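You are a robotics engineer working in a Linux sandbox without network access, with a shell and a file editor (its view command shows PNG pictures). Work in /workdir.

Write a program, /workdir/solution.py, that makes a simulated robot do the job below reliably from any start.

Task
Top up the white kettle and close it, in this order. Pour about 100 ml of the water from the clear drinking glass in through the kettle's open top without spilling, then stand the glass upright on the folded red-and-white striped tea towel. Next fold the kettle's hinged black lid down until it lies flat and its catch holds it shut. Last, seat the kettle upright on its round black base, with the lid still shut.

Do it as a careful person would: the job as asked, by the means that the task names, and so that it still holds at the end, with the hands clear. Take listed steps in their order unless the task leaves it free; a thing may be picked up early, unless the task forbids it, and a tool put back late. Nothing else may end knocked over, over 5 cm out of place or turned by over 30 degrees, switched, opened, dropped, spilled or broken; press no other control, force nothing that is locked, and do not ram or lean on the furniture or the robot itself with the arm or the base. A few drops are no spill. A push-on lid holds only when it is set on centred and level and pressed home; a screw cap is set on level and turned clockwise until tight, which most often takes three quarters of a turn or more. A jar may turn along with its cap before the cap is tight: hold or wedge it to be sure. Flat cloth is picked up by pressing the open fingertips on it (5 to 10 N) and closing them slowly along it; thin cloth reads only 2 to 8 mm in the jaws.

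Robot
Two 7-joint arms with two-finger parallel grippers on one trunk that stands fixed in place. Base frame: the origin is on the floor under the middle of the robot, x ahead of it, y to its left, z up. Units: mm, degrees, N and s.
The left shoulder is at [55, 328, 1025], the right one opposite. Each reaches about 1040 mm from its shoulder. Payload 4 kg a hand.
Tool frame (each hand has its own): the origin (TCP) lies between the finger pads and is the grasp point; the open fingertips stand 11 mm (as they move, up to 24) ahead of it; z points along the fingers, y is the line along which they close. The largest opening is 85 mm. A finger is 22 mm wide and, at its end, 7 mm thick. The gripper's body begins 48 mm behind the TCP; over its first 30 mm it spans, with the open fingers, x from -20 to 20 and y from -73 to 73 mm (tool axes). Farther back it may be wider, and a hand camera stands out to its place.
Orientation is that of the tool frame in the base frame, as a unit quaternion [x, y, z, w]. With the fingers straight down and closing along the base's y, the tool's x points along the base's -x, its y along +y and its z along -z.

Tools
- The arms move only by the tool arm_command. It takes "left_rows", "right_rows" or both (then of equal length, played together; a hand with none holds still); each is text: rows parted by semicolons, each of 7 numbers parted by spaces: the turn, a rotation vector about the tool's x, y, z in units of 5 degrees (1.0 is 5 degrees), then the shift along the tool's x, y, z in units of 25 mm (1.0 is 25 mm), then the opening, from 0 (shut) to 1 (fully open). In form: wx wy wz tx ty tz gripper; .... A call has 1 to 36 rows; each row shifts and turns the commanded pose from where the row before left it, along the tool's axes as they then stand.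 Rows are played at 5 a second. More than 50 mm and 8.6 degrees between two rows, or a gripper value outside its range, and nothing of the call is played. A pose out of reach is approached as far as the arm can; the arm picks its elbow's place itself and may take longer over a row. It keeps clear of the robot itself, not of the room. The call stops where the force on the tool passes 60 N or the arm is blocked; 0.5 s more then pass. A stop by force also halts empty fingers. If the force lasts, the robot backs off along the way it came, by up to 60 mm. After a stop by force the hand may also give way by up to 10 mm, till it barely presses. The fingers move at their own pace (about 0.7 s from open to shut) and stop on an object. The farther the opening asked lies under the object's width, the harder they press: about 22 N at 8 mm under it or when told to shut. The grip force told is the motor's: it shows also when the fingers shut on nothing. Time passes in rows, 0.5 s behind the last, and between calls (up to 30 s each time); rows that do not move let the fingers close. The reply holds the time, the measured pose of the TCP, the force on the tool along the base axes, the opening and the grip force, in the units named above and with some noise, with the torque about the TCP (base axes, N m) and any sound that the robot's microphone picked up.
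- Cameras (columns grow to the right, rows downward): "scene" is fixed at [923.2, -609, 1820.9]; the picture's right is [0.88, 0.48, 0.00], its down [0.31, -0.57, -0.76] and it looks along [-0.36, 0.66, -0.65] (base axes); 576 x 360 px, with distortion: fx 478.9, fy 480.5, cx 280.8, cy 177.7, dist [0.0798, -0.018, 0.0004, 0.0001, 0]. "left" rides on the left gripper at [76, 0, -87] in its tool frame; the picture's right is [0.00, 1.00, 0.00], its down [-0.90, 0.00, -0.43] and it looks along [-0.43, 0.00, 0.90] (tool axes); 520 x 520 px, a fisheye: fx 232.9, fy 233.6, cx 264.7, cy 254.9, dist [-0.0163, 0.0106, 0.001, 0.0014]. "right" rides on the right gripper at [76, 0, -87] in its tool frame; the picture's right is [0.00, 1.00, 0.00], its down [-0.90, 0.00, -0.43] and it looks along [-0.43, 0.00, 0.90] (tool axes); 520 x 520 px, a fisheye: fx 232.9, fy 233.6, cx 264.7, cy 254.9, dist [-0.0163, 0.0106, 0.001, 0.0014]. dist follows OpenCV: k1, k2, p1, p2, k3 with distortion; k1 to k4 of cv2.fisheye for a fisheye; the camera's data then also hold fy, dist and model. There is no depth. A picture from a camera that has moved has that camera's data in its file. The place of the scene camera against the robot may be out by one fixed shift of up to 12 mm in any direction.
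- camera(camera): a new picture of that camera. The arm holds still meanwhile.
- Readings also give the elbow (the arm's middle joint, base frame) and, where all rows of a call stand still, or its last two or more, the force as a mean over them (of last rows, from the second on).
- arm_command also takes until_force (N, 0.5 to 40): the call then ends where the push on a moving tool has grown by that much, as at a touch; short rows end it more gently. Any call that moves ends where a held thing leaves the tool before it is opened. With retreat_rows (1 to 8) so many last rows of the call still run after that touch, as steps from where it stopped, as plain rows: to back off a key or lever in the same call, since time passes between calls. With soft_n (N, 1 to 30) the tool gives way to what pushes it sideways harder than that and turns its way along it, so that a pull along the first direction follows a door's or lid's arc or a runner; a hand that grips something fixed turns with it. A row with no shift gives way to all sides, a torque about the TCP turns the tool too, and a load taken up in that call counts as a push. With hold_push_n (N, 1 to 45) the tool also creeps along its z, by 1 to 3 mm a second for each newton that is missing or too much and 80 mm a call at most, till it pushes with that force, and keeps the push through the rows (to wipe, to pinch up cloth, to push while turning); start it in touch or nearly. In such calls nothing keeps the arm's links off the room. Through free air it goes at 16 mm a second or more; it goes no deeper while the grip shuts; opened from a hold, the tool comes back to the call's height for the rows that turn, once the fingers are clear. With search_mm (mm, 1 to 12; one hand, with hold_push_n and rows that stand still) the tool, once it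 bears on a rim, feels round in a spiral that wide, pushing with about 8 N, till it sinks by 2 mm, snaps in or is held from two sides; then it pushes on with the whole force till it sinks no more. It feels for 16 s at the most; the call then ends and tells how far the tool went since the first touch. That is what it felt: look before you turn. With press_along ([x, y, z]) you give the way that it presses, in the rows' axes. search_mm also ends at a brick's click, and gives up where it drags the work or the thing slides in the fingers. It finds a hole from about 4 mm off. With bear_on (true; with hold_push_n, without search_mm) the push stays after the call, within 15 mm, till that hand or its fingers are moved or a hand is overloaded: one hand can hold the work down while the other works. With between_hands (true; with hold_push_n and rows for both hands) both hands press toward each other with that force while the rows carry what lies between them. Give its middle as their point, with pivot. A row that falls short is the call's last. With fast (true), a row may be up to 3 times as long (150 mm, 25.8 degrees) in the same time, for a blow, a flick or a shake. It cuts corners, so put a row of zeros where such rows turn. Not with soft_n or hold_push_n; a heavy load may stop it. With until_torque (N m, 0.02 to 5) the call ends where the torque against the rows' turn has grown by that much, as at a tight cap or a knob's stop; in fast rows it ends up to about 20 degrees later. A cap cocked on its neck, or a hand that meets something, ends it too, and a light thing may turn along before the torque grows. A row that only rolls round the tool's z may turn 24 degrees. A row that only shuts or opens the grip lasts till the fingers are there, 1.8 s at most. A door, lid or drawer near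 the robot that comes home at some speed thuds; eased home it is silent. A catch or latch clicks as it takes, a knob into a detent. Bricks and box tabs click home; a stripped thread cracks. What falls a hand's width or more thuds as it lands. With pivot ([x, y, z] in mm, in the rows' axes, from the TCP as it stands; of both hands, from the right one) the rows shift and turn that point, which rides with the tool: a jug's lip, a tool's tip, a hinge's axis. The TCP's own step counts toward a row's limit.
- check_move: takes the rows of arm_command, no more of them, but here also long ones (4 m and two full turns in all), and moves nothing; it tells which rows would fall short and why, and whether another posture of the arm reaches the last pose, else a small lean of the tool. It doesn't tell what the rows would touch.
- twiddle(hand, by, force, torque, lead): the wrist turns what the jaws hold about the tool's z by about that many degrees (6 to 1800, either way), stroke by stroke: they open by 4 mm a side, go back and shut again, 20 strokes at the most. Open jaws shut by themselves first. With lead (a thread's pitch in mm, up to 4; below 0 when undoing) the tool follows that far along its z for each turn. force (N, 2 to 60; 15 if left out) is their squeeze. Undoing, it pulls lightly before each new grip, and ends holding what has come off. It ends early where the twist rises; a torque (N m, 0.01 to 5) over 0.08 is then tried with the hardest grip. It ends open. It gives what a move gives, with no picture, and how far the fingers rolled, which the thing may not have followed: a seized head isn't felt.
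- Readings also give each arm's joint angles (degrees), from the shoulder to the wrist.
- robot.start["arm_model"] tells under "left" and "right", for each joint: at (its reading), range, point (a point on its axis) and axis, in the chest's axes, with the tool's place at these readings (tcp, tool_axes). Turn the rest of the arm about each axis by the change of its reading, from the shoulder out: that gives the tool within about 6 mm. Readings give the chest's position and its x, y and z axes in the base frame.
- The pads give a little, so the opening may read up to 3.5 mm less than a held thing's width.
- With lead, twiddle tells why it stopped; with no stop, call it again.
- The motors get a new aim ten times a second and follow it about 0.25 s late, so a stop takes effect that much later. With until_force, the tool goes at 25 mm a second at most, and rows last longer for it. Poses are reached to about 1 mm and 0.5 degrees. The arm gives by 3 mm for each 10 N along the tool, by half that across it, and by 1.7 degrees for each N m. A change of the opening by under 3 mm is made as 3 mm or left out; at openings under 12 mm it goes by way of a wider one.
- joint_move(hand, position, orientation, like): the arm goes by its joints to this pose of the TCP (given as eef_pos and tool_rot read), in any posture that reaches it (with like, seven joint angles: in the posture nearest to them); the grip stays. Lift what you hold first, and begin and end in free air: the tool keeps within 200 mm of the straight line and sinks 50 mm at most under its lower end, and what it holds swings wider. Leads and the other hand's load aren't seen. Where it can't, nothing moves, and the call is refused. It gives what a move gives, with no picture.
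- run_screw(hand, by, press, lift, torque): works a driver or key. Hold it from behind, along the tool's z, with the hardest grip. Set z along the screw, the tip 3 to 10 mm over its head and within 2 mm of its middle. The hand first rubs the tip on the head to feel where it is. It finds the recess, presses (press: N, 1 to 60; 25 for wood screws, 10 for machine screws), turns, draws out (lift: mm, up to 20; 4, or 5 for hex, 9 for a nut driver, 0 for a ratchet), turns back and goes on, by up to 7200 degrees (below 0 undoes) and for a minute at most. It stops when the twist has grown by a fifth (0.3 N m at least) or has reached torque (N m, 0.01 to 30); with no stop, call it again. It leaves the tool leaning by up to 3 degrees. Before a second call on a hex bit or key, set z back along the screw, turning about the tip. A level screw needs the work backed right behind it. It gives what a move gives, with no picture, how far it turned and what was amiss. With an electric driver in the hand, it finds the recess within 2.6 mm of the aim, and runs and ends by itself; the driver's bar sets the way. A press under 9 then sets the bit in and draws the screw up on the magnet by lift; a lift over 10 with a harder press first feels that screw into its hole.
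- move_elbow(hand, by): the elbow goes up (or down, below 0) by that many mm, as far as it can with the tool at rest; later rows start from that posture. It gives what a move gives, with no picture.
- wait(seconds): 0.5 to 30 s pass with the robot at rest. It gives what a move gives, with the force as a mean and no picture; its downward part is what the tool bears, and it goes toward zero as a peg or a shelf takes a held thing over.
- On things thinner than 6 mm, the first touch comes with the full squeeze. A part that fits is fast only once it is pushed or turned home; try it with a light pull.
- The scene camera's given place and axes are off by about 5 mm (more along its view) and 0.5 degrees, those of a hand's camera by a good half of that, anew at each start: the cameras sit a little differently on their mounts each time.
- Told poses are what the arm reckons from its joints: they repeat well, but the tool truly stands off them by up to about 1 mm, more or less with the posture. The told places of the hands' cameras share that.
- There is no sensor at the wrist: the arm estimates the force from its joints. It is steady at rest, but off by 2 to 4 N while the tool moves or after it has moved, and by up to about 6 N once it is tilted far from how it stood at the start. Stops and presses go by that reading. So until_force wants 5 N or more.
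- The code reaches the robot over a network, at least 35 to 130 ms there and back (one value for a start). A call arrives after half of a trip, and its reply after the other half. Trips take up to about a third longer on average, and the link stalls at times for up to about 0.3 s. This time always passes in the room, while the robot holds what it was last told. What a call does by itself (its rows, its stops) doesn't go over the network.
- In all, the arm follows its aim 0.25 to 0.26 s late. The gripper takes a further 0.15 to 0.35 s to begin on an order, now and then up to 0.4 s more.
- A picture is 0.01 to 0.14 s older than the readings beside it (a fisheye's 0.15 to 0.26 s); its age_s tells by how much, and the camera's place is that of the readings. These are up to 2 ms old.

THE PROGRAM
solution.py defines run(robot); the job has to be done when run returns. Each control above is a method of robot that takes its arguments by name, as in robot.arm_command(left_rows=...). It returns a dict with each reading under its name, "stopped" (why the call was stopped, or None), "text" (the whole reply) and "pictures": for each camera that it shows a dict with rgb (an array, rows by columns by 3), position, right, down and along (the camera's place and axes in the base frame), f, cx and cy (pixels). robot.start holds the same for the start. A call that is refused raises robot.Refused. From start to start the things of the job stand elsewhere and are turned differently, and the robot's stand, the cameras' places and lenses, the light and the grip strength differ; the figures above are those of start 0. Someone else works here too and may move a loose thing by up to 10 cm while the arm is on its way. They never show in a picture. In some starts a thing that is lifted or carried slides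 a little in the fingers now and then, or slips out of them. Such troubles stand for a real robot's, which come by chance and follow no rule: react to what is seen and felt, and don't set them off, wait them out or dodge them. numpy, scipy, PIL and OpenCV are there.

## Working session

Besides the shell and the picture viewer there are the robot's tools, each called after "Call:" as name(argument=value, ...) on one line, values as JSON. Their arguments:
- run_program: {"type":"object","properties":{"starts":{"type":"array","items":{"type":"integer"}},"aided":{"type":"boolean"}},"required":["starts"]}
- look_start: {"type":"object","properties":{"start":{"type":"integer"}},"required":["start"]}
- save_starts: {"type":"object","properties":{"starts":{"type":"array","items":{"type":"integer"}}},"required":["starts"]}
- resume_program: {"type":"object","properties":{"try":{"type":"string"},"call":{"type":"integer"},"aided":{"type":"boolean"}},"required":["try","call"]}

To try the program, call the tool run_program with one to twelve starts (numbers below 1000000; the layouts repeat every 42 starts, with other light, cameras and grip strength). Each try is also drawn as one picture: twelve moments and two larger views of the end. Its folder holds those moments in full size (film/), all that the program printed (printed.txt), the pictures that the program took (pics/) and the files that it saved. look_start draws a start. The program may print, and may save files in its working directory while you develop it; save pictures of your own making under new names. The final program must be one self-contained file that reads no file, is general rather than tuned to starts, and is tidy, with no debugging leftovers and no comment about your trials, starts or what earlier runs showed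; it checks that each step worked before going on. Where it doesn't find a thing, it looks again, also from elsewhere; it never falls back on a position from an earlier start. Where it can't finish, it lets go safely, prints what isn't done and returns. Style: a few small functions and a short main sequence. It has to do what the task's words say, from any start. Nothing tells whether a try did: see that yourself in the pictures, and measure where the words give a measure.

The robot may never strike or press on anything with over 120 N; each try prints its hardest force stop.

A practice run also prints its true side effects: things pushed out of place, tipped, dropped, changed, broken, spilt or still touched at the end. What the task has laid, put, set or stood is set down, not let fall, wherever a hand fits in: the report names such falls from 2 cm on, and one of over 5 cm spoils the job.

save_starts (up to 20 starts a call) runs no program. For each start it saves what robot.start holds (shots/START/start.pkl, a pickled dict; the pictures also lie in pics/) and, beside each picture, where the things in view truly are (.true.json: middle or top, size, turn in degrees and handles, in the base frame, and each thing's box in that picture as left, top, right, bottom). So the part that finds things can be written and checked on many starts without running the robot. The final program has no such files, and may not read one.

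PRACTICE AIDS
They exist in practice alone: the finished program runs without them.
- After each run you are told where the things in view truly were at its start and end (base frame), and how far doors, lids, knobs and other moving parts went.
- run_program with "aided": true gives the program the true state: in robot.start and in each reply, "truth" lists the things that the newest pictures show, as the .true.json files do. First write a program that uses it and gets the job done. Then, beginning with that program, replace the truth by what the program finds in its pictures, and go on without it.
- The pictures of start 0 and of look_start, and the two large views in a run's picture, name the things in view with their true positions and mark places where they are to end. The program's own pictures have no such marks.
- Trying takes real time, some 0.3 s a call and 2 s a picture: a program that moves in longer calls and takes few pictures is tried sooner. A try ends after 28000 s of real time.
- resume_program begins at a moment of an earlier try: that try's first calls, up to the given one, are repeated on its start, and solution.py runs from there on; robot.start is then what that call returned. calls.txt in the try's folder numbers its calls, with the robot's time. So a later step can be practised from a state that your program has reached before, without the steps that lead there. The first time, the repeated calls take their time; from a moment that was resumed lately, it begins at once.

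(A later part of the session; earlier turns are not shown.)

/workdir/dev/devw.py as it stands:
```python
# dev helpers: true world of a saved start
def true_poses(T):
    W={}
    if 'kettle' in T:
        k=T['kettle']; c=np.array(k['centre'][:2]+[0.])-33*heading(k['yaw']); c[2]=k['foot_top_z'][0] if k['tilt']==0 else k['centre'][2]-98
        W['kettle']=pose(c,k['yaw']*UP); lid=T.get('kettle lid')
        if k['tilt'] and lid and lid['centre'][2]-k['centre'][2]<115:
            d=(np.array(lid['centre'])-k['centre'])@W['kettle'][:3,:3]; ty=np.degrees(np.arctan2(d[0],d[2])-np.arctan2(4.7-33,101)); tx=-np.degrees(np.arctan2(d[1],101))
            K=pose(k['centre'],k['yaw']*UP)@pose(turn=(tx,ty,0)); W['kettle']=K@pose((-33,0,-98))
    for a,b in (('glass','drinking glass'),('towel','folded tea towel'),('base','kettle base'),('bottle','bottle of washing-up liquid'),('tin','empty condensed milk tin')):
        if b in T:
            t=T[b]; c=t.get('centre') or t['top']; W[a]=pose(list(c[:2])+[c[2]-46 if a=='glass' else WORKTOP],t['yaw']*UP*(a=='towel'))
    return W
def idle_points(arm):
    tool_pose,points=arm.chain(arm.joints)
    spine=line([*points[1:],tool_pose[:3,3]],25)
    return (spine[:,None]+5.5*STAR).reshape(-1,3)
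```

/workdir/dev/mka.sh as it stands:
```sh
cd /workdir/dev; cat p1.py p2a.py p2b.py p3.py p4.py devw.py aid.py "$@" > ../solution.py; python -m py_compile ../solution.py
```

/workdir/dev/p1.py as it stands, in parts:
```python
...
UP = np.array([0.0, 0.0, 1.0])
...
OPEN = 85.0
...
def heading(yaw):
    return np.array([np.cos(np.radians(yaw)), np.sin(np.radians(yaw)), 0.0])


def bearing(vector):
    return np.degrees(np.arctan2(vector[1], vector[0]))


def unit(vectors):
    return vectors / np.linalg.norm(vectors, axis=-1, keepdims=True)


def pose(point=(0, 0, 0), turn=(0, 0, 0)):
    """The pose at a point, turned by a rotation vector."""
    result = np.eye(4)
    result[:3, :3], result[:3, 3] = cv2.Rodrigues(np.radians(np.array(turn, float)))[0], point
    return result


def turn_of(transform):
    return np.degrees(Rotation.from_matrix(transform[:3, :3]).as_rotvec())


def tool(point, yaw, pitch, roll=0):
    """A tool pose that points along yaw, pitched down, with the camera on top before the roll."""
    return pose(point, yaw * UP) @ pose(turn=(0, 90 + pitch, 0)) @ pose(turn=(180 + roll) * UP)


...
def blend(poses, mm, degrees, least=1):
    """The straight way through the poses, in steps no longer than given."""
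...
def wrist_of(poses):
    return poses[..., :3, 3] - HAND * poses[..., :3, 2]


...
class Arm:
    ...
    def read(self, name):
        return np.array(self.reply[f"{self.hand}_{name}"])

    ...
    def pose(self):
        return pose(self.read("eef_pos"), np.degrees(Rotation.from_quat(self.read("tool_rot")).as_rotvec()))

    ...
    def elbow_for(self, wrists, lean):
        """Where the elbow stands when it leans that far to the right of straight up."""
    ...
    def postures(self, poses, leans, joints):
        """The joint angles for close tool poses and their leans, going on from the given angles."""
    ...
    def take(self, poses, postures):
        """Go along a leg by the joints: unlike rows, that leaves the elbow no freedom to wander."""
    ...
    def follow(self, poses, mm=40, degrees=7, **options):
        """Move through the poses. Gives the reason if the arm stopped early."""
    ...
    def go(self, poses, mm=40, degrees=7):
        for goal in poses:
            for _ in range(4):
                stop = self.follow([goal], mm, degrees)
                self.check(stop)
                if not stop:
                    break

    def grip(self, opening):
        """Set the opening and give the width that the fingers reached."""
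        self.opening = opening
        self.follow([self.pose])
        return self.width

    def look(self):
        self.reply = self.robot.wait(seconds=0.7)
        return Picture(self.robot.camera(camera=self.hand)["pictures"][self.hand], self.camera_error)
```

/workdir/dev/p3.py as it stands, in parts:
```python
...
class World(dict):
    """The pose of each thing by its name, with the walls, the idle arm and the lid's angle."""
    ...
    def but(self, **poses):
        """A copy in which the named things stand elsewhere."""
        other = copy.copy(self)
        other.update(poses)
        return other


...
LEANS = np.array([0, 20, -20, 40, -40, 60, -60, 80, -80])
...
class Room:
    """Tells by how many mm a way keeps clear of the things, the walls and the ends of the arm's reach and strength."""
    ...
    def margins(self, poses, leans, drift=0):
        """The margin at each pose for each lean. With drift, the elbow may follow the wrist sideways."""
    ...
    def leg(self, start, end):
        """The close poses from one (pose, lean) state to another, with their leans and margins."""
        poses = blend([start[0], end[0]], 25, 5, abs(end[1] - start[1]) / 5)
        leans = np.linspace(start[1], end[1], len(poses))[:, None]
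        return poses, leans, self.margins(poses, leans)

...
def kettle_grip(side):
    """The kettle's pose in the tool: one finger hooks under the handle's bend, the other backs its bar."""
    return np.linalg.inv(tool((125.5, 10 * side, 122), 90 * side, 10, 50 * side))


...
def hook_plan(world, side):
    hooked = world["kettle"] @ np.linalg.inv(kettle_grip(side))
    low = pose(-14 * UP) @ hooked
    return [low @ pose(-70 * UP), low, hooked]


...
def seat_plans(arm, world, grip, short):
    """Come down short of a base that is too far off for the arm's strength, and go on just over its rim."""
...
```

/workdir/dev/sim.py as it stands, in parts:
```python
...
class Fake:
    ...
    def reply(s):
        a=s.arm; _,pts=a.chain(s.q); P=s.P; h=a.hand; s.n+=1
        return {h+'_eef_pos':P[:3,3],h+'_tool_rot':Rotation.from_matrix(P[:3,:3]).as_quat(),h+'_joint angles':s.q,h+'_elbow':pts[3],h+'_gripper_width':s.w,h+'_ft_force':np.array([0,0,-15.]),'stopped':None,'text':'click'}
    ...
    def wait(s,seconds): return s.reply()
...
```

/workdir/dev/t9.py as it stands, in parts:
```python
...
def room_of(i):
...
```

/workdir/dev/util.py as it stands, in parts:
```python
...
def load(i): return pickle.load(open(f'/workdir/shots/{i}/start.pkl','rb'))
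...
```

```bash
cd /workdir/dev; cat > tau2.py <<'E'
for f in('p1','p2a','p2b','p3','p4','devw'): exec(open(f+'.py').read())
import t9
np.set_printoptions(precision=1,suppress=True,linewidth=200)
def tau(arm,P,lean,grip):
    el=arm.elbow_for(wrist_of(P),lean); foot=(P@grip)[:3,3]
    arms=[(p-arm.shoulder)[:2] for p in (el,wrist_of(P),P[:3,3],foot)]
    return sum(w*a for w,a in zip((19.5,19.4,10.4,15.),arms))@unit(arms[0])/1000
for i in range(42):
    a,w=t9.room_of(i); w=w.but(glass=pose(17*UP)@w['towel']); w.lid_angle=0; out=[]
    for side in(1,-1):
        hp=hook_plan(w,side); room=Room(a,w,('kettle',)); m=room.margins(blend(hp,25,12),LEANS,1).min(0)
        ok=[(tau(a,hp[2],l,kettle_grip(side)),l,x) for l,x in zip(LEANS,m) if x>8]
        out.append('%5.1f l%3d m%3.0f'%min(ok) if ok else '      ---      ')
    for side in(1,-1):
        g=kettle_grip(side); room=Room(a,w,('base',),('kettle',g),60); room.kettle_in_hand=None; ok=[]
        for yaw,pl in seat_plans(a,w,g,0).items():
            m=room.margins(blend(pl,25,12),LEANS,1).min(0)
            ok+=[(tau(a,pl[-1],l,g),l,x,yaw) for l,x in zip(LEANS,m) if x>8]
        out.append('%5.1f l%3d m%3.0f y%4d'%min(ok) if ok else '      ---            ')
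    print('%2d'%i,' | '.join(out),flush=True)
E
python tau2.py
```

```text
 0       ---       |       ---       |  37.2 l 80 m 32 y-100 |  35.2 l 80 m 32 y 130
 1       ---       |  36.8 l 80 m 72 |  36.7 l 80 m 32 y-100 |  34.8 l 80 m 32 y 130
 2       ---       |       ---       |  15.6 l 60 m 32 y -25 |  14.0 l 60 m  9 y-150
 3  34.5 l 80 m 72 |       ---       |  32.7 l 80 m 29 y-100 |  30.5 l 80 m 29 y 130
 4  36.3 l 80 m 72 |       ---       |  32.1 l 80 m 32 y-100 |  29.8 l 80 m 32 y 130
 5  40.8 l 80 m 43 |       ---       |  35.3 l 80 m 32 y-100 |  33.2 l 80 m 32 y 130
 6       ---       |       ---       |  35.4 l 80 m 14 y -90 |       ---            
 7  31.2 l 80 m 72 |       ---       |  34.0 l 80 m 29 y -95 |  31.9 l 80 m 29 y 135
 8       ---       |       ---       |  40.5 l 80 m 32 y-105 |  38.9 l 80 m 32 y 125
 9  29.6 l  0 m 26 |       ---       |  33.8 l 80 m 32 y -95 |  31.7 l 80 m 32 y 130
10  18.7 l-60 m 64 |       ---       |  31.5 l-80 m 29 y-140 |  31.5 l 80 m 18 y 125
11       ---       |       ---       |  31.5 l 80 m 32 y -95 |  29.3 l 80 m 25 y 135
12       ---       |  30.9 l 80 m 66 |  33.6 l 80 m 32 y-100 |  31.5 l 80 m 32 y 130
13  39.0 l 80 m 68 |       ---       |  32.4 l 80 m 32 y-105 |  30.2 l 80 m 32 y 125
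14       ---       |  27.5 l 80 m 72 |  36.8 l 80 m 32 y-100 |  34.9 l 80 m 32 y 130
15  19.3 l 80 m 72 |       ---       |  18.0 l 60 m 32 y -30 |  15.5 l 60 m 21 y-165
16  32.1 l 80 m 72 |       ---       |  32.7 l 80 m 32 y -95 |  30.5 l 80 m 32 y 135
17       ---       |  20.5 l-80 m 72 |  27.7 l-80 m 32 y-140 |  27.7 l 80 m 20 y 130
18  31.8 l 80 m 34 |       ---       |  34.9 l 80 m 32 y-100 |  32.8 l 80 m 21 y 130
19       ---       |       ---       |  30.6 l 80 m 32 y -95 |  28.3 l 80 m 32 y 135
20  28.8 l 80 m 72 |       ---       |  32.3 l 80 m 32 y -95 |  30.1 l 80 m 32 y 135
21       ---       |       ---       |  37.5 l 80 m 32 y-100 |  35.6 l 80 m 32 y 130
22       ---       |  21.6 l-20 m 23 |  22.5 l 60 m 32 y -40 |  20.1 l 60 m 32 y-170
23  35.0 l  0 m 11 |       ---       |  32.9 l 80 m 32 y-100 |  31.7 l 80 m 14 y 115
24  36.0 l 80 m 68 |       ---       |  36.0 l 80 m 32 y-100 |  34.0 l 80 m 31 y 130
25       ---       |  33.1 l 80 m 72 |  36.7 l 80 m 32 y-100 |  34.8 l 80 m 32 y 130
26  19.3 l-60 m 64 |       ---       |  29.4 l-80 m 30 y-145 |  29.4 l 80 m 32 y 120
27       ---       |       ---       |  36.7 l 80 m 32 y-100 |  34.7 l 80 m 32 y 130
28  34.9 l 80 m 72 |       ---       |  30.7 l 80 m 32 y -95 |  28.4 l 80 m 31 y 135
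29  34.3 l 80 m 72 |       ---       |  33.9 l 80 m 32 y -95 |  31.8 l 80 m 32 y 135
30  35.6 l-20 m  8 |       ---       |  29.2 l 80 m 32 y -95 |  26.8 l 80 m 24 y 135
31       ---       |  34.2 l 80 m 72 |  34.8 l 80 m 32 y -95 |  37.3 l 80 m  8 y 165
32  33.6 l 80 m 72 |       ---       |  33.3 l 80 m 29 y -95 |  31.2 l 80 m 28 y 130
33  36.0 l 80 m 68 |       ---       |  34.1 l 80 m 32 y -95 |  32.0 l 80 m 32 y 135
34       ---       |  34.7 l 80 m 72 |  36.6 l 80 m 32 y-100 |  34.7 l 80 m 32 y 130
35  34.7 l 80 m 72 |       ---       |  36.8 l 80 m 32 y-100 |  34.9 l 80 m 32 y 130
36  18.2 l-60 m 28 |       ---       |  29.4 l-80 m 29 y-145 |  29.4 l 80 m 32 y 120
37  35.5 l-40 m 25 |       ---       |  33.4 l 80 m 32 y -95 |  31.2 l 80 m 16 y 135
38       ---       |       ---       |  27.4 l 80 m 21 y -95 |  25.0 l 80 m 30 y 135
39       ---       |       ---       |  34.9 l 80 m 32 y-100 |  32.8 l 80 m 16 y 130
40  37.7 l 80 m 65 |       ---       |  26.5 l 80 m 32 y -90 |  24.1 l 80 m 15 y 135
41  28.5 l 80 m 72 |       ---       |  36.8 l 80 m 32 y-100 |  34.9 l 80 m 32 y 130
```

```bash
cd /workdir/dev; cat x1.py; cat tr.py; cat t10.py | head -20; ls ../runs; sed -n 108,125p ../runs/023_start13/calls.txt | cut -c1-200
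```

```text
def _real(robot):
    M,L=pickle.load(open('/workdir/runs/023_start13/log.pkl','rb')); st=dict(M['start']); st.update(robot.start); robot.start=st
    arm=Arm(robot,M['hand']); world=World(M['walls'],M['idle']); robot.camera(camera='scene'); world.update(true_poses(TRUTH)); META['hand']=arm.hand
    def show(t):
        robot.camera(camera='scene'); k=TRUTH['kettle']; print(t,arm.pose[:3,3],'w',arm.width,'F',arm.read('ft_force'),k['centre'],k['yaw'],k['tilt'],(arm.reply['stopped'] or '')[25:60])
    plan=hook_plan(world,1); plan=[p@pose(5*UP) for p in plan]; plan[2]=pose(-6*UP)@plan[2]
    arm.go(plan[:2],12); arm.go(plan[2:],5); show('hooked')
    arm.grip(60); show('squeezed')
    inward=heading(bearing(arm.shoulder-plan[2][:3,3]))
    for d in (50,100,150,200):
        arm.follow([pose(d*inward)@plan[2]],6); show(d)
    top=pose(200*inward)@plan[2]
    arm.follow([pose(25*UP)@top],6); show('up')
    for w in (63,66,69): arm.grip(w); show(w)
    arm.follow([pose(95*UP)@top],6); show('up')
import sys,pickle,numpy as np
np.set_printoptions(precision=0,suppress=True,linewidth=200)
M,L=pickle.load(open(f'/workdir/runs/{sys.argv[1]}/log.pkl','rb')); h=M['hand']; a,b=int(sys.argv[2]),int(sys.argv[3])
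for n,name,r in M['trace']:
    if a<=n<=b: print(n,name[:7],'%.0fs'%r['time'],np.array(r[h+'_eef_pos']),'F',np.array(r[h+'_ft_force']),'w%.1f'%r[h+'_gripper_width'],'el',np.array(r[h+'_elbow']),(r['stopped'] or '')[26:70],np.array(r[h+'_joint angles']) if len(sys.argv)>4 else '')
import sys,pickle
for f in('p1','p2a','p2b','p3','devw'): exec(open(f+'.py').read())
np.set_printoptions(precision=0,suppress=True,linewidth=200)
class R: pass
def from_log(d):
    M,L=pickle.load(open(f'/workdir/runs/{d}/log.pkl','rb')); r=R(); r.start=M['start']
    w=World(M['walls'],M['idle']); w.update(M['world']); return Arm(r,M['hand']),w,M,L
if __name__=='__main__':
  import time
  for d in sys.argv[1:]:
    arm,w,M,L=from_log(d); t=time.time(); turn=wanted_turn(arm,w); print(d,turn,'%.1f s'%(time.time()-t))
    if turn: print(ranked(Room(arm,w,('kettle',),opening=38),pinch_plans(w,stroke_of(turn)))[:4],list(pinch_plans(w,10)))
004_start0
005_start3
006_start30
007_start33
008_start33
009_start33
010_start16
011_start0
012_start3
013_start3
014_start32
014_start34
015_start10
015_start17
015_start2
015_start22
015_start29
015_start8
016_start17
016_start8
017_start0
017_start3
018_start0
018_start10
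018_start19
018_start2
019_start0
019_start19
019_start2
020_start0
020_start1
020_start2
020_start3
020_start4
020_start5
020_start6
020_start7
020_start8
020_start9
021_start12
021_start15
021_start18
021_start7
022_start0
022_start12
022_start15
022_start21
022_start3
022_start8
023_start12
023_start13
023_start6
023_start8
024_start13
025_start0
025_start10
025_start11
025_start13
025_start31
025_start35
025_start6
025_start8
108 164.6 s joint_move
109 166.1 s joint_move
110 167.4 s wait
111 167.6 s camera
112 167.7 s camera
113 169.5 s joint_move
114 171.3 s joint_move
115 173.0 s joint_move
116 174.4 s wait
117 174.5 s camera
118 174.7 s camera
119 175.5 s arm_command
120 177.4 s arm_command
121 179.1 s arm_command
122 180.3 s arm_command
123 182.6 s arm_command
```

```bash
cd /workdir/dev; cat > x2.py <<'E'

def _real(robot):
    M,L=pickle.load(open('/workdir/runs/023_start13/log.pkl','rb')); st=dict(M['start']); st.update(robot.start); robot.start=st
    arm=Arm(robot,M['hand']); world=World(M['walls'],M['idle']); robot.camera(camera='scene'); world.update(true_poses(TRUTH)); META['hand']=arm.hand
    g=kettle_grip(1)
    def tau():
        P=arm.pose; arms=[(p-arm.shoulder)[:2] for p in (arm.read('elbow'),wrist_of(P),P[:3,3],(P@g)[:3,3])]
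        return sum(w*a for w,a in zip((19.5,19.4,10.4,15.),arms))@unit(arms[0])/1000
    def show(t,goal):
        robot.camera(camera='scene'); k=TRUTH['kettle']; K=true_poses(TRUTH)['kettle']
        print(t,'tau %.1f l%d'%(tau(),arm.lean),'err',arm.pose[:3,3]-goal[:3,3],'w',arm.width,'F',arm.read('ft_force'),'foot %.0f'%K[2,3],'dyaw %.0f'%turn_of(K@np.linalg.inv(arm.pose@g))[2],'tilt',k['tilt'],(arm.reply['stopped'] or '')[25:60])
    plan=hook_plan(world,1)
    arm.go(plan[:2],12); arm.go(plan[2:],5)
    arm.grip(60); show('squeezed',plan[2]); arm.load=('kettle',g)
    K=world['kettle']; inward=heading(bearing(arm.shoulder-K[:3,3])); gi=np.linalg.inv(g)
    goal=pose(30*UP)@K@gi; arm.follow([goal],5); show('up',goal)
    for d in (30,60,100):
        goal=pose(d*inward+30*UP)@K@pose(turn=-0.25*d*UP)@gi; arm.follow([goal],5); show(d,goal)
    goal=pose(70*UP)@goal; arm.follow([goal],6); show('up',goal)
    b=bearing(-inward)-3
    def at(D): return pose(np.r_[(arm.shoulder+D*heading(b))[:2],1010],(b-100)*UP)@gi
    room=Room(arm,world,('kettle',),arm.load,60); poses,leans,m=room.leg((arm.pose,arm.lean),(at(820),80)); arm.take(poses[1:],arm.postures(poses,leans,arm.joints)[1:]); show('ready',at(820))
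    for D in range(850,990,15):
        arm.follow([at(D)],5); arm.reply=robot.wait(seconds=1); show(D,at(D))
        if arm.pose[2,3]<at(D)[2,3]-30: break
E
sh mka.sh x2.py
```

```text
(no output)
```

Call:
resume_program(try="023_start13", call=116, aided=true)

```text
start 13: the program ran to its end; ended at 219 s after 37 calls; force stops 0; side effects: none; picture: runs/026_start13/film.png
truly, at the start (base frame, mm): drinking glass middle [656.0, -9.0, 956.0], turned 131.0 degrees; kettle middle [862.0, -67.0, 1008.0], turned -100.0 degrees; folded tea towel middle [606.0, 317.0, 918.0], turned 131.0 degrees; kettle lid middle [859.0, -88.0, 1166.0], turned to 81.8 degrees (shut 0.0, open 82.0); kettle base top [889.0, 242.0, 927.0], turned 120.0 degrees
truly, at the end (base frame, mm): drinking glass middle [607.0, 317.0, 973.0], turned 131.0 degrees; kettle middle [879.0, -154.0, 1022.0], turned -159.0 degrees; folded tea towel middle [606.0, 317.0, 918.0], turned 132.0 degrees; kettle lid middle [911.0, -162.0, 1121.0], turned to -0.0 degrees (shut 0.0, open 82.0); kettle base top [889.0, 242.0, 927.0], turned 120.0 degrees; washing-up liquid cap middle [1008.0, -69.0, 1091.0], turned -90.0 degrees; bottle of washing-up liquid middle [1008.0, -69.0, 1002.0], turned -90.0 degrees; plug middle [1022.0, -243.0, 926.0], turned -90.0 degrees; tap spout middle [950.0, -433.0, 1182.0], turned to 0.0 degrees (shut 0.0, open 60.0); empty condensed milk tin middle [1030.0, 30.0, 951.0], turned -180.0 degrees; kettle base cord middle [998.0, 105.0, 958.0]; sponge middle [790.0, -430.0, 756.0]; tap lever middle [1028.0, -493.0, 982.0], turned to -0.0 degrees (shut 0.0, open 40.0); kettle base plug middle [1088.0, 140.0, 1080.0], turned -90.0 degrees
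truly, parts that move: kettle lid turns from 0 (shut) to 82 (open) degrees: 81.8 at the start, -0 to 81.8 on the way, -0 at the end; tap spout turns from 0 (shut) to 60 (open) degrees: 0 at the start, 0 to 0 on the way, 0 at the end; tap lever turns from 0 (shut) to 40 (open) degrees: -0 at the start, -0 to -0 on the way, -0 at the end; top kitchen unit drawer slides from 0 (shut) to 475 (open) mm: 0 at the start, 0 to 0 on the way, 0 at the end; kettle switch turns from 0 (shut) to 14 (open) degrees: 0 at the start, 0 to 0 on the way, 0 at the end
squeezed tau 42.3 l0 err [-0.1 -0.7  1.4] w 63.6 F [-0.6 -0.6  0.2] foot 910 dyaw 2 tilt 0 
up tau 42.5 l0 err [  2.3  -1.  -29.6] w 62.4 F [-1.7  1.4  1.3] foot 912 dyaw 1 tilt 2 nd): the arm was blocked; the comma
30 tau 40.0 l0 err [  1.4  -2.  -28.1] w 61.2 F [0.9 2.9 1.6] foot 912 dyaw -8 tilt 2 and): the arm was blocked; the comm
60 tau 39.8 l0 err [ 41.2 -16.7 -28.1] w 62.1 F [-0.5  0.7  1.6] foot 912 dyaw -10 tilt 2 nd): the held thing left the tool; 
100 tau 38.8 l-10 err [ 78.9 -34.8 -24.2] w 69.9 F [ 2.9  2.7 -1.1] foot 910 dyaw -16 tilt 0 nd): the held thing left the tool; 
up tau 36.1 l-10 err [ 35.6 -17.2 -83.3] w 60.9 F [-1.8  2.3 -3.5] foot 916 dyaw -21 tilt 4 and): the held thing left the tool;
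ready tau 30.9 l70 err [ 0.1 -0.8 -6.3] w 60.9 F [ -1.    2.  -14.6] foot 999 dyaw -14 tilt 4 
850 tau 33.0 l70 err [ 0.2 -0.2  0.4] w 60.9 F [ -1.2  -0.1 -14. ] foot 1011 dyaw -13 tilt 5 
865 tau 34.1 l70 err [-0.3 -0.3 -0.2] w 60.9 F [ -1.5   1.8 -13.5] foot 1010 dyaw -12 tilt 5 
880 tau 35.2 l70 err [-0.3  0.5 -0.1] w 60.9 F [ -2.2   0.6 -13.8] foot 1011 dyaw -13 tilt 5 
895 tau 36.9 l80 err [  3.6  -6.4 -91.8] w 54.9 F [ -0.7   1.4 -10.8] foot 926 dyaw -30 tilt 11 
 END [  21.2 -363.3] z -5.0 tilt 11
```

```bash
cd /workdir/dev; cat > tau3.py <<'E'
exec(open('tau2.py').read().split('for i in range')[0])
def kg(side,d): return np.linalg.inv(tool((125.5,0,122),(90+d)*side,10,50*side)@pose(10*UP))
for i in (1,4,5,13,24,33,40,35,41,21,8,11,31):
  a,w=t9.room_of(i); w=w.but(glass=pose(17*UP)@w['towel']); w.lid_angle=0
  for d in (-15,0,15,25,35):
    out=[]; kettle_grip=lambda s:kg(s,d)
    for side in(1,-1):
        hp=hook_plan(w,side); room=Room(a,w,('kettle',)); m=room.margins(blend(hp,25,12),LEANS,1).min(0)
        ok=[(tau(a,hp[2],l,kettle_grip(side)),l,x) for l,x in zip(LEANS,m) if x>8]
        out.append('%5.1f l%3d m%3.0f'%min(ok) if ok else '      ---      ')
    for side in(1,-1):
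        g=kettle_grip(side); room=Room(a,w,('base',),('kettle',g),60); room.kettle_in_hand=None; ok=[]
        for yaw,pl in seat_plans(a,w,g,0).items():
            m=room.margins(blend(pl,25,12),LEANS,1).min(0)
            ok+=[(tau(a,pl[-1],l,g),l,x,yaw) for l,x in zip(LEANS,m) if x>8]
        out.append('%5.1f l%3d m%3.0f y%4d'%min(ok) if ok else '      ---            ')
    print('%2d d%3d'%(i,d),' | '.join(out),flush=True)
E
python tau3.py
```

```text
 1 d-15       ---       |  37.8 l 80 m 71 |  38.7 l 80 m 32 y -90 |  36.8 l 80 m 22 y 115
 1 d  0       ---       |  36.7 l 80 m 71 |  36.7 l 80 m 32 y-100 |  34.8 l 80 m 32 y 130
 1 d 15       ---       |  37.4 l 80 m 71 |  34.8 l 80 m 32 y-110 |  33.0 l 80 m 32 y 140
 1 d 25       ---       |  38.5 l 80 m 48 |  33.7 l 80 m 32 y-120 |  32.0 l 80 m 32 y 150
 1 d 35       ---       |  38.6 l-20 m 11 |  32.7 l 80 m 32 y-125 |  31.2 l 80 m 32 y 155
 4 d-15  36.6 l 80 m 34 |       ---       |  34.0 l 80 m 32 y -85 |  31.7 l 80 m 32 y 115
 4 d  0  36.3 l 80 m 71 |       ---       |  32.1 l 80 m 32 y-100 |  29.8 l 80 m 32 y 130
 4 d 15  38.2 l 80 m 54 |       ---       |  30.3 l 80 m 32 y-110 |  28.2 l 80 m 32 y 145
 4 d 25  41.3 l 80 m 12 |       ---       |  29.2 l 80 m 29 y-115 |  27.3 l 80 m 32 y 150
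 4 d 35       ---       |       ---       |  28.2 l 80 m 31 y-125 |  26.6 l 80 m 32 y 160
 5 d-15  39.8 l 80 m 71 |       ---       |  37.3 l 80 m 32 y -90 |  35.3 l 80 m 17 y 115
 5 d  0  40.8 l 80 m 43 |       ---       |  35.3 l 80 m 32 y-100 |  33.2 l 80 m 32 y 130
 5 d 15       ---       |       ---       |  33.4 l 80 m 32 y-110 |  31.6 l 80 m 32 y 145
 5 d 25       ---       |       ---       |  32.3 l 80 m 32 y-115 |  30.6 l 80 m 30 y 150
 5 d 35       ---       |       ---       |  31.3 l 80 m 32 y-125 |  29.8 l 80 m 29 y 160
13 d-15  38.7 l 80 m 71 |       ---       |  34.3 l 80 m 32 y -90 |  32.1 l 80 m 32 y 110
13 d  0  39.0 l 80 m 68 |       ---       |  32.4 l 80 m 32 y-105 |  30.2 l 80 m 32 y 125
13 d 15  41.8 l 80 m 18 |       ---       |  30.6 l 80 m 32 y-115 |  28.6 l 80 m 32 y 140
13 d 25       ---       |       ---       |  29.5 l 80 m 32 y-120 |  27.7 l 80 m 32 y 145
13 d 35       ---       |       ---       |  28.5 l 80 m 32 y-130 |  26.9 l 80 m 32 y 155
24 d-15  37.2 l 80 m 61 |       ---       |  38.0 l 80 m 32 y -85 |  36.1 l 80 m 32 y 120
24 d  0  36.0 l 80 m 68 |       ---       |  36.0 l 80 m 32 y-100 |  34.0 l 80 m 29 y 130
24 d 15  36.6 l 80 m 71 |       ---       |  34.2 l 80 m 32 y-110 |  32.3 l 80 m 25 y 145
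24 d 25  38.4 l 80 m 51 |       ---       |  33.0 l 80 m 32 y-115 |  31.3 l 80 m 21 y 150
24 d 35       ---       |       ---       |  32.0 l 80 m 32 y-125 |  30.5 l 80 m 21 y 160
33 d-15  37.2 l 80 m 61 |       ---       |  36.1 l 80 m 29 y -85 |  33.9 l 80 m 25 y 120
33 d  0  36.0 l 80 m 68 |       ---       |  34.1 l 80 m 32 y -95 |  32.0 l 80 m 32 y 135
33 d 15  36.6 l 80 m 71 |       ---       |  32.3 l 80 m 32 y-105 |  30.3 l 80 m 28 y 145
33 d 25  38.3 l 80 m 51 |       ---       |  31.2 l 80 m 32 y-115 |  29.3 l 80 m 26 y 155
33 d 35       ---       |       ---       |  30.1 l 80 m 32 y-120 |  28.6 l 80 m 22 y 160
40 d-15  36.5 l 80 m 71 |       ---       |  28.3 l 80 m 32 y -80 |  25.8 l 80 m 19 y 125
40 d  0  37.7 l 80 m 65 |       ---       |  26.5 l 80 m 32 y -90 |  24.1 l 80 m 13 y 135
40 d 15       ---       |       ---       |  24.8 l 80 m 32 y-105 |  23.1 l 80 m 11 y 140
40 d 25       ---       |       ---       |  23.8 l 80 m 32 y-110 |  23.4 l 60 m 14 y 140
40 d 35       ---       |       ---       |  22.9 l 60 m 32 y-120 |  23.3 l 60 m 14 y 145
35 d-15  34.6 l 80 m 71 |       ---       |  38.8 l 80 m 32 y -85 |  36.9 l 80 m 30 y 120
35 d  0  34.7 l 80 m 71 |       ---       |  36.8 l 80 m 32 y-100 |  34.8 l 80 m 32 y 130
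35 d 15  37.1 l 80 m 56 |       ---       |  34.9 l 80 m 32 y-110 |  33.1 l 80 m 32 y 145
35 d 25  40.5 l 80 m 11 |       ---       |  33.8 l 80 m 32 y-115 |  32.1 l 80 m 32 y 155
35 d 35       ---       |       ---       |  32.8 l 80 m 32 y-120 |  31.2 l 80 m 32 y 160
41 d-15  30.5 l 80 m 71 |       ---       |  38.8 l 80 m 32 y -85 |  36.9 l 80 m 32 y 120
41 d  0  28.5 l 80 m 71 |       ---       |  36.8 l 80 m 32 y-100 |  34.9 l 80 m 32 y 130
41 d 15  28.1 l 80 m 71 |       ---       |  34.9 l 80 m 32 y-110 |  33.1 l 80 m 32 y 145
41 d 25  29.0 l 80 m 71 |       ---       |  33.8 l 80 m 32 y-115 |  32.1 l 80 m 32 y 155
41 d 35  30.8 l 80 m 71 |       ---       |  32.8 l 80 m 32 y-120 |  31.2 l 80 m 32 y 160
21 d-15       ---       |       ---       |  39.5 l 80 m 32 y -90 |  37.6 l 80 m 32 y 115
21 d  0       ---       |       ---       |  37.4 l 80 m 32 y-100 |  35.5 l 80 m 32 y 130
21 d 15       ---       |       ---       |  35.6 l 80 m 32 y-110 |  33.8 l 80 m 28 y 140
21 d 25  34.8 l  0 m 21 |       ---       |  34.5 l 80 m 32 y-120 |  32.8 l 80 m 24 y 150
21 d 35  33.7 l  0 m 71 |  32.5 l 80 m 66 |  33.4 l 80 m 32 y-125 |  31.9 l 80 m 27 y 160
 8 d-15       ---       |       ---       |  42.6 l 80 m 32 y -95 |  41.1 l 80 m 17 y 110
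 8 d  0       ---       |       ---       |  40.5 l 80 m 32 y-105 |  38.8 l 80 m 32 y 125
 8 d 15       ---       |       ---       |  38.6 l 80 m 32 y-115 |  37.0 l 80 m 32 y 140
 8 d 25       ---       |       ---       |  37.4 l 80 m 32 y-120 |  35.9 l 80 m 32 y 145
 8 d 35       ---       |       ---       |  36.4 l 80 m 32 y-130 |  35.0 l 80 m 32 y 155
11 d-15       ---       |  32.8 l 80 m 31 |  33.4 l 80 m 32 y -85 |  31.2 l 80 m 12 y 125
11 d  0       ---       |       ---       |  31.5 l 80 m 32 y -95 |  29.3 l 80 m 25 y 135
11 d 15       ---       |       ---       |  29.7 l 80 m 32 y-105 |  27.7 l 80 m 32 y 145
11 d 25       ---       |  33.7 l 80 m 13 |  28.6 l 80 m 32 y-115 |  26.8 l 80 m 29 y 155
11 d 35       ---       |  34.2 l-20 m 14 |  27.6 l 80 m 32 y-120 |  26.0 l 80 m 32 y 160
31 d-15       ---       |  34.3 l 80 m 71 |  36.7 l 80 m 32 y -80 |       ---            
31 d  0       ---       |  34.2 l 80 m 71 |  34.8 l 80 m 32 y -95 |  37.3 l 80 m  8 y 165
31 d 15       ---       |  35.5 l 80 m 71 |  32.9 l 80 m 32 y-105 |  32.5 l 80 m  8 y 165
31 d 25       ---       |  36.1 l-20 m 37 |  31.8 l 80 m 32 y-110 |  30.4 l 80 m  8 y 165
31 d 35       ---       |       ---       |  30.8 l 80 m 32 y-115 |  29.2 l 80 m  8 y 165
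```

```bash
cd /workdir/dev; cat > x3.py <<'E'

def _real(robot):
    M,L=pickle.load(open('/workdir/runs/023_start13/log.pkl','rb')); st=dict(M['start']); st.update(robot.start); robot.start=st
    arm=Arm(robot,M['hand']); world=World(M['walls'],M['idle']); robot.camera(camera='scene'); world.update(true_poses(TRUTH)); META['hand']=arm.hand
    def kg(side,d): return np.linalg.inv(tool((125.5,0,122),(90+d)*side,10,50*side)@pose(8*UP))
    g=kg(1,35); gi=np.linalg.inv(g)
    def tau():
        P=arm.pose; arms=[(p-arm.shoulder)[:2] for p in (arm.read('elbow'),wrist_of(P),P[:3,3],(P@g)[:3,3])]
        return sum(w*a for w,a in zip((19.5,19.4,10.4,15.),arms))@unit(arms[0])/1000
    def show(t,goal):
        robot.camera(camera='scene'); k=TRUTH['kettle']; K=world['kettle']=true_poses(TRUTH)['kettle']; E=np.linalg.inv(arm.pose@g)@K
        print(t,'tau %.1f l%d'%(tau(),arm.lean),'err',arm.pose[:3,3]-goal[:3,3],'w',arm.width,'F',arm.read('ft_force'),'K',K[:3,3],k['yaw'],'dev',E[:3,3],turn_of(E),'tilt',k['tilt'],(arm.reply['stopped'] or '')[25:60])
    def move(goal,lean):
        room=Room(arm,world,('kettle',),arm.load,60); poses,leans,m=room.leg((arm.pose,arm.lean),(goal,lean)); arm.take(poses[1:],arm.postures(poses,leans,arm.joints)[1:])
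    K=world['kettle']; pinch=tool((126,0,100),90,10)@pose(5*UP); arm.grip(38)
    arm.go([K@pinch@pose(-70*UP)]); arm.go([K@pinch],12); arm.grip(0); show('pinched',K@pinch)
    way=blend([K,K@pose(turn=-55*UP)],25,10)@pinch; arm.follow(way[1:],10,4); show('turned',way[-1]); arm.grip(38); arm.go([arm.pose@pose(-70*UP)],12); show('off',way[-1])
    arm.grip(85); K=world['kettle']; hooked=K@gi; low=pose(-14*UP)@hooked
    move(low@pose(-70*UP),80); arm.go([low],12); show('low',low); arm.go([hooked],5); arm.look(); show('hooked',hooked)
    arm.grip(60); show('squeezed',hooked); arm.load=('kettle',g)
    goal=pose(95*UP)@hooked; arm.go([goal],6); arm.look(); show('up',goal)
    b=bearing(K[:3,3]-arm.shoulder)
    def at(D,y,b=b): return pose(np.r_[(arm.shoulder+D*heading(b))[:2],1010],(b+y)*UP)@gi
    for D,y,l,bb in ((780,-160,40,b+5),(800,-100,80,b),(850,-125,80,b),(900,-125,80,b)):
        move(at(D,y,bb),l); arm.reply=robot.wait(seconds=3); show(D,at(D,y,bb))
    move(at(850,-125),80); arm.look()
    goal=pose(-100*UP)@arm.pose; arm.go([goal],5); show('down',goal)
    arm.follow([pose(-5*UP)@arm.pose],3); arm.opening=OPEN; low=pose(-14*UP)@world['kettle']@gi; arm.go([low,low,low@pose(-70*UP)],6); show('off',low)
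E
sh mka.sh x3.py
```

```text
(no output)
```

Call:
resume_program(try="023_start13", call=116, aided=true)

```text
start 13: the program ran to its end; ended at 188 s after 10 calls; force stops 0; side effects: kettle is still touched; picture: runs/027_start13/film.png
truly, at the start (base frame, mm): drinking glass middle [656.0, -9.0, 956.0], turned 131.0 degrees; kettle middle [862.0, -67.0, 1008.0], turned -100.0 degrees; folded tea towel middle [606.0, 317.0, 918.0], turned 131.0 degrees; kettle lid middle [859.0, -88.0, 1166.0], turned to 81.8 degrees (shut 0.0, open 82.0); kettle base top [889.0, 242.0, 927.0], turned 120.0 degrees
truly, at the end (base frame, mm): drinking glass middle [607.0, 317.0, 973.0], turned 131.0 degrees; kettle middle [835.0, -59.0, 1008.0], turned -157.0 degrees; folded tea towel middle [606.0, 317.0, 918.0], turned 132.0 degrees; kettle lid middle [861.0, -48.0, 1109.0], turned to -0.0 degrees (shut 0.0, open 82.0); kettle base top [889.0, 242.0, 927.0], turned 120.0 degrees; bottle of washing-up liquid middle [1008.0, -69.0, 1002.0], turned -90.0 degrees; washing-up liquid cap middle [1008.0, -69.0, 1091.0], turned -90.0 degrees; empty condensed milk tin middle [1030.0, 30.0, 951.0], turned -180.0 degrees; plug middle [1022.0, -243.0, 926.0], turned -90.0 degrees; kettle base cord middle [998.0, 105.0, 958.0]; top kitchen unit drawer middle [725.0, 199.0, 787.0], slid to 0.0 (shut 0.0, open 475.0); kettle base middle [889.0, 242.0, 921.0], turned -150.0 degrees; sponge middle [790.0, -430.0, 756.0]; kettle base plug middle [1088.0, 140.0, 1080.0], turned -90.0 degrees; tap spout middle [950.0, -433.0, 1182.0], turned to 0.0 degrees (shut 0.0, open 60.0)
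truly, parts that move: kettle lid turns from 0 (shut) to 82 (open) degrees: 81.8 at the start, -0 to 81.8 on the way, -0 at the end; tap spout turns from 0 (shut) to 60 (open) degrees: 0 at the start, 0 to 0 on the way, 0 at the end; tap lever turns from 0 (shut) to 40 (open) degrees: -0 at the start, -0 to -0 on the way, -0 at the end; top kitchen unit drawer slides from 0 (shut) to 475 (open) mm: 0 at the start, 0 to 0 on the way, 0 at the end
pinched tau 44.4 l-10 err [-0.5  0.6  0.9] w 23.7 F [-2.3  1.7  1. ] K [867.7 -34.5 910. ] -100.0 dev [-17.6 -68.  152.3] [-15.2  48.   24.1] tilt 0 
turned tau 31.5 l-90 err [-2.5 -5.2 -0.6] w 23.1 F [0.4 2.  0.3] K [868.2 -44.1 911.7] -157.0 dev [-18.9 -62.  155.2] [-15.3  49.2  22. ] tilt 1 
 FAILED Unfinished('the arm stopped: stopped in row 3 (left hand): the arm was blocked (forearm on something outside); the commanded pose  ['go', 'check'] END [ -20.8 -286.1] z -16.0 tilt 1
```

```bash
cd /workdir/dev; python tr.py 027_start13 0 20 j; python - <<'E'
import pickle
M,L=pickle.load(open('/workdir/runs/027_start13/log.pkl','rb')); print(M['trace'][-1][2]['text'])
E
```

```text
2 arm_com 176s [ 788. -148. 1029.] F [-0.  1.  1.] w38.4 el [ 306.   87. 1264.]  [ 46.  55.   2.  70. -61. -40.  95.]
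3 arm_com 178s [ 782. -147. 1021.] F [0. 2. 1.] w38.4 el [ 330.  109. 1260.]  [ 40.  56. -10.  71. -55. -46.  48.]
4 arm_com 180s [ 850. -159. 1008.] F [-2.  1.  2.] w38.4 el [ 361.   99. 1207.]  [ 38.  64.  -8.  54. -61. -38.  57.]
5 arm_com 181s [ 850. -159. 1010.] F [-2.  2.  1.] w23.7 el [ 361.  100. 1208.]  [ 38.  64.  -9.  54. -60. -38.  56.]
7 arm_com 186s [ 753.  -97. 1008.] F [0. 2. 0.] w23.1 el [ 464.  448. 1043.]  [-15.  88. -93.  73.  63.  16.  26.]
9 arm_com 187s [ 754.  -98. 1006.] F [-1. -0.  1.] w38.4 el [ 464.  447. 1043.]  [-15.  88. -92.  73.  64.  15.  26.]
10 arm_com 188s [ 746. -101. 1005.] F [-2. -0.  1.] w38.4 el [ 464.  447. 1044.] d): the arm was blocked (forearm on somethin [-15.  88. -92.  74.  64.  15.  26.]
time: 188.1
left_eef_pos: [746.0, -101.2, 1004.9]
left_tool_rot: [0.648, -0.418, 0.534, 0.347]
left_ft_force: [-2.0, -0.3, 0.7]
left_moment: [-0.3, 0.22, 0.28]
left_gripper_width: 38.4
left_grasp_force: 0.0
left_joint angles: [-14.6, 88.3, -92.0, 74.1, 63.5, 14.8, 25.7]
left_elbow: [464.2, 447.0, 1044.0]
right_eef_pos: [373.4, -335.4, 1129.0]
right_tool_rot: [0.0, 1.0, 0.001, 0.0]
right_ft_force: [-0.6, 1.1, 0.5]
right_moment: [-0.35, -0.03, 0.01]
right_gripper_width: 85.2
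right_grasp_force: 0.1
right_joint angles: [-107.9, -18.1, -79.9, 89.9, -18.0, 93.3, -152.5]
right_elbow: [92.1, -197.0, 1423.0]
left joints allow a turn about the tool's z of: [160.0, -310.0]
the left forearm leant on something, up to 59 N
chest position: [-0.2, -0.3, 1024.7]
chest axes: [[1.0, 0.0001, 0.0002], [-0.0001, 1.0, 0.0003], [-0.0002, -0.0003, 1.0]]
hardest press of base, trunk or arm so far: 56 N
stops so far: 1
stopped in row 3 (left hand): the arm was blocked (forearm on something outside); the commanded pose is now the measured one
```

View /workdir/runs/027_start13/film.png

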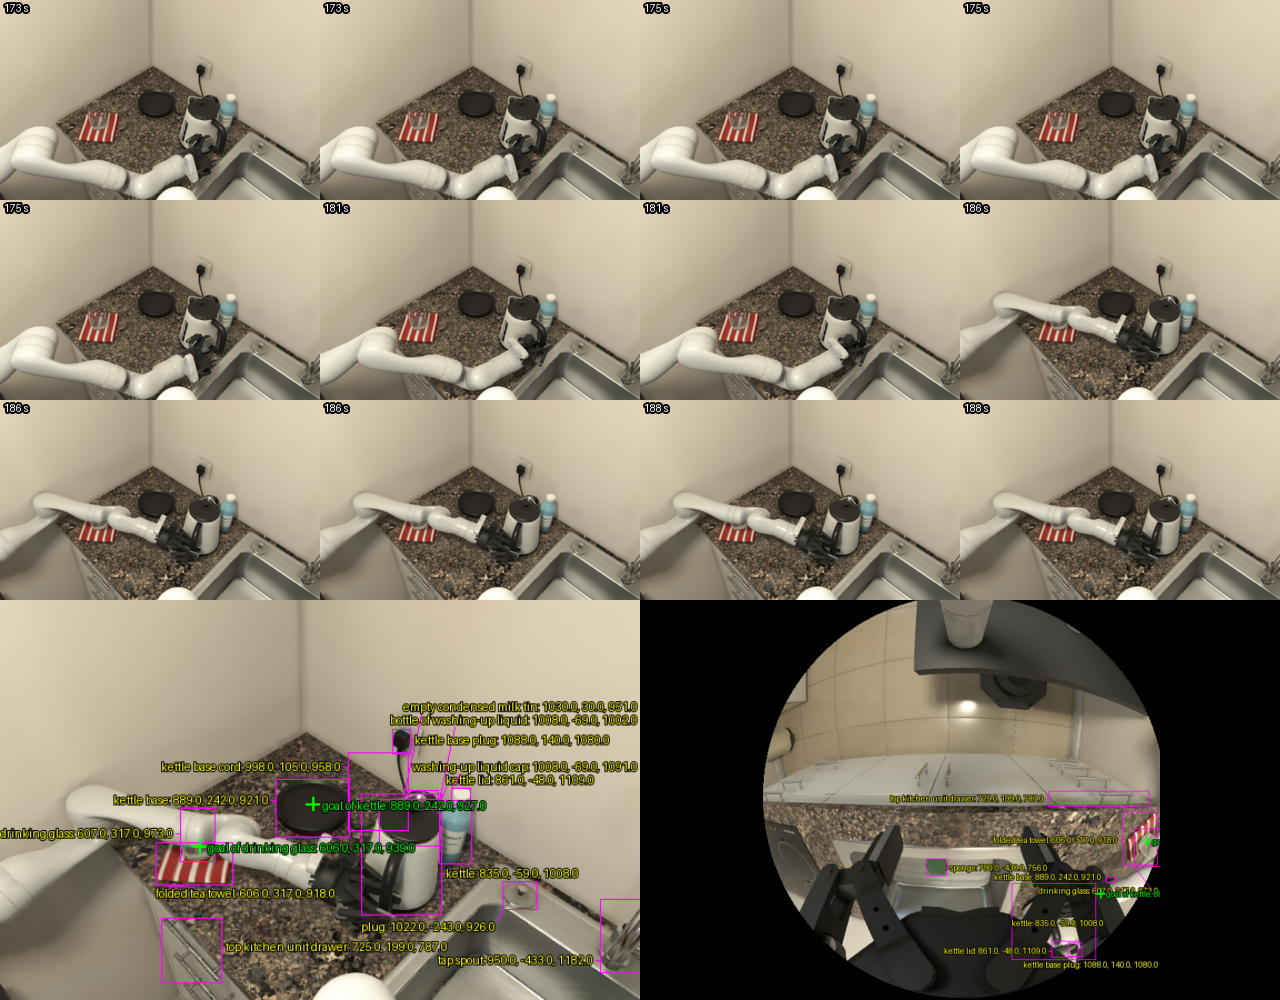

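```bash
cd /workdir/dev; python - <<'E'
s=open('x3.py').read()
s=s.replace("arm.go([K@pinch@pose(-70*UP)]);","move(K@pinch@pose(-70*UP),40);").replace("arm.follow(way[1:],10,4); show('turned'","way=blend(way,15,5); arm.take(way[1:],arm.postures(way,arm.lean,arm.joints)[1:]); show('turned'")
open('x3.py','w').write(s)
E
sh mka.sh x3.py
```

```text
(no output)
```

Call:
resume_program(try="023_start13", call=116, aided=true)

```text
start 13: the program ran to its end; ended at 288 s after 72 calls; force stops 0; side effects: none; picture: runs/028_start13/film.png
truly, at the start (base frame, mm): drinking glass middle [656.0, -9.0, 956.0], turned 131.0 degrees; kettle middle [862.0, -67.0, 1008.0], turned -100.0 degrees; folded tea towel middle [606.0, 317.0, 918.0], turned 131.0 degrees; kettle lid middle [859.0, -88.0, 1166.0], turned to 81.8 degrees (shut 0.0, open 82.0); kettle base top [889.0, 242.0, 927.0], turned 120.0 degrees
truly, at the end (base frame, mm): drinking glass middle [607.0, 317.0, 973.0], turned 131.0 degrees; kettle middle [851.0, -10.0, 1008.0], turned 144.0 degrees; folded tea towel middle [606.0, 317.0, 918.0], turned 132.0 degrees; kettle lid middle [874.0, -26.0, 1109.0], turned to -0.0 degrees (shut 0.0, open 82.0); kettle base top [889.0, 242.0, 927.0], turned 120.0 degrees; kettle switch middle [889.0, 83.0, 932.0], turned to 0.0 degrees (shut 0.0, open 14.0); top kitchen unit drawer middle [725.0, 199.0, 787.0], slid to 0.0 (shut 0.0, open 475.0); kettle base middle [889.0, 242.0, 921.0], turned -150.0 degrees; kettle base cord middle [998.0, 105.0, 958.0]; bottle of washing-up liquid middle [1008.0, -69.0, 1002.0], turned -90.0 degrees; washing-up liquid cap middle [1008.0, -69.0, 1091.0], turned -90.0 degrees; empty condensed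 milk tin middle [1030.0, 30.0, 951.0], turned -180.0 degrees; kettle base plug middle [1088.0, 140.0, 1080.0], turned -90.0 degrees; second kitchen unit drawer middle [725.0, 199.0, 642.0], slid to 0.0 (shut 0.0, open 475.0); plug middle [1022.0, -243.0, 926.0], turned -90.0 degrees
truly, parts that move: kettle lid turns from 0 (shut) to 82 (open) degrees: 81.8 at the start, -0 to 81.8 on the way, -0 at the end; tap spout turns from 0 (shut) to 60 (open) degrees: 0 at the start, 0 to 0 on the way, 0 at the end; tap lever turns from 0 (shut) to 40 (open) degrees: -0 at the start, -0 to -0 on the way, -0 at the end; top kitchen unit drawer slides from 0 (shut) to 475 (open) mm: 0 at the start, 0 to 0 on the way, 0 at the end; second kitchen unit drawer slides from 0 (shut) to 475 (open) mm: 0 at the start, 0 to 0 on the way, 0 at the end; kettle switch turns from 0 (shut) to 14 (open) degrees: 0 at the start, 0 to 0 on the way, 0 at the end
pinched tau 42.1 l40 err [ 0.6 -0.1  1.1] w 23.1 F [-2.3  3.5  1.1] K [867.7 -34.5 910. ] -100.0 dev [-17.5 -68.9 153.5] [-15.2  48.4  23.9] tilt 0 
turned tau 39.0 l40 err [-0.7 -1.7  0.4] w 23.1 F [ 0.6 -4.   1.2] K [868.1 -37.6 909. ] -156.0 dev [-18.8 -67.3 154.1] [-15.4  48.5  23.2] tilt 0 
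off tau 36.2 l30 err [-29.8  62.3  12.7] w 38.4 F [-0.3  0.1 -0.8] K [868.1 -37.6 910. ] -156.0 dev [-58.6  -9.6 138.5] [-15.4  47.2  23.2] tilt 0 
low tau 32.2 l70 err [ 0.1 -0.5 -1. ] w 85.2 F [-1.4  1.5  1.2] K [868.1 -37.6 910. ] -156.0 dev [-0.3 -0.2 15.3] [ 0.1  0.1 -0.1] tilt 0 
hooked tau 32.1 l70 err [0.3 0.4 0.3] w 85.2 F [-0.8  0.8 -1. ] K [868.1 -37.6 910. ] -156.0 dev [ 1.5 -1.1 -1.2] [-0.2 -0.5  0.4] tilt 0 
squeezed tau 32.2 l70 err [-1.  -0.5  0.5] w 62.4 F [-3.9  3.   0.7] K [868.1 -38.6 909. ] -156.0 dev [-3.2 -2.3  1.2] [-1.2  1.2  0.2] tilt 0 
up tau 31.5 l70 err [-0.1 -1.4  0.1] w 60.0 F [-0.6  1.2  1. ] K [859.3 -60.1 910. ] -168.0 dev [ 18.4  18.1 -95.8] [  0.8  -0.4 -11.8] tilt 0 
780 tau 30.0 l40 err [0.2 0.3 0.5] w 60.0 F [-0.9 -0.9 -0.6] K [853.8 -47.  910. ] 173.0 dev [ -55.5  116.5 -100.7] [-0.1 -0.  -7.1] tilt 0 
800 tau 28.7 l80 err [ 0.3  0.5 -0.3] w 60.0 F [-0.6  1.4  1.5] K [853.8 -47.  910. ] 173.0 dev [   1.7   77.  -100.2] [ -0.1  -0.2 -62. ] tilt 0 
850 tau 28.8 l80 err [-0.7 -0.6 -0.3] w 60.0 F [-0.3  1.7  0.7] K [853.8 -47.  910. ] 173.0 dev [ -4.2  30.1 -99.7] [  0.1  -0.  -37.1] tilt 0 
900 tau 32.4 l70 err [-0.6 -0.8 -0. ] w 60.0 F [-1.8  1.6  0.6] K [853.8 -47.  910. ] 173.0 dev [  24.6  -11.  -100.1] [  0.1  -0.  -37.1] tilt 0 
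down tau 29.4 l80 err [ 0.3 -0.7 -0.5] w 60.0 F [-0.9 -0.7  5. ] K [856.5 -44.7 910. ] 170.0 dev [-6.7 28.8  0.3] [  0.2  -0.1 -40.1] tilt 0 
off tau 34.9 l80 err [-28.5  62.5  12.5] w 84.9 F [-0.1 -1.1 -0.5] K [877.7 -29.4 910. ] 144.0 dev [-57.2  36.7   1.3] [ -0.4  -0.1 -25.9] tilt 0 
 END [ -11.3 -271.4] z -17.0 tilt 0
```

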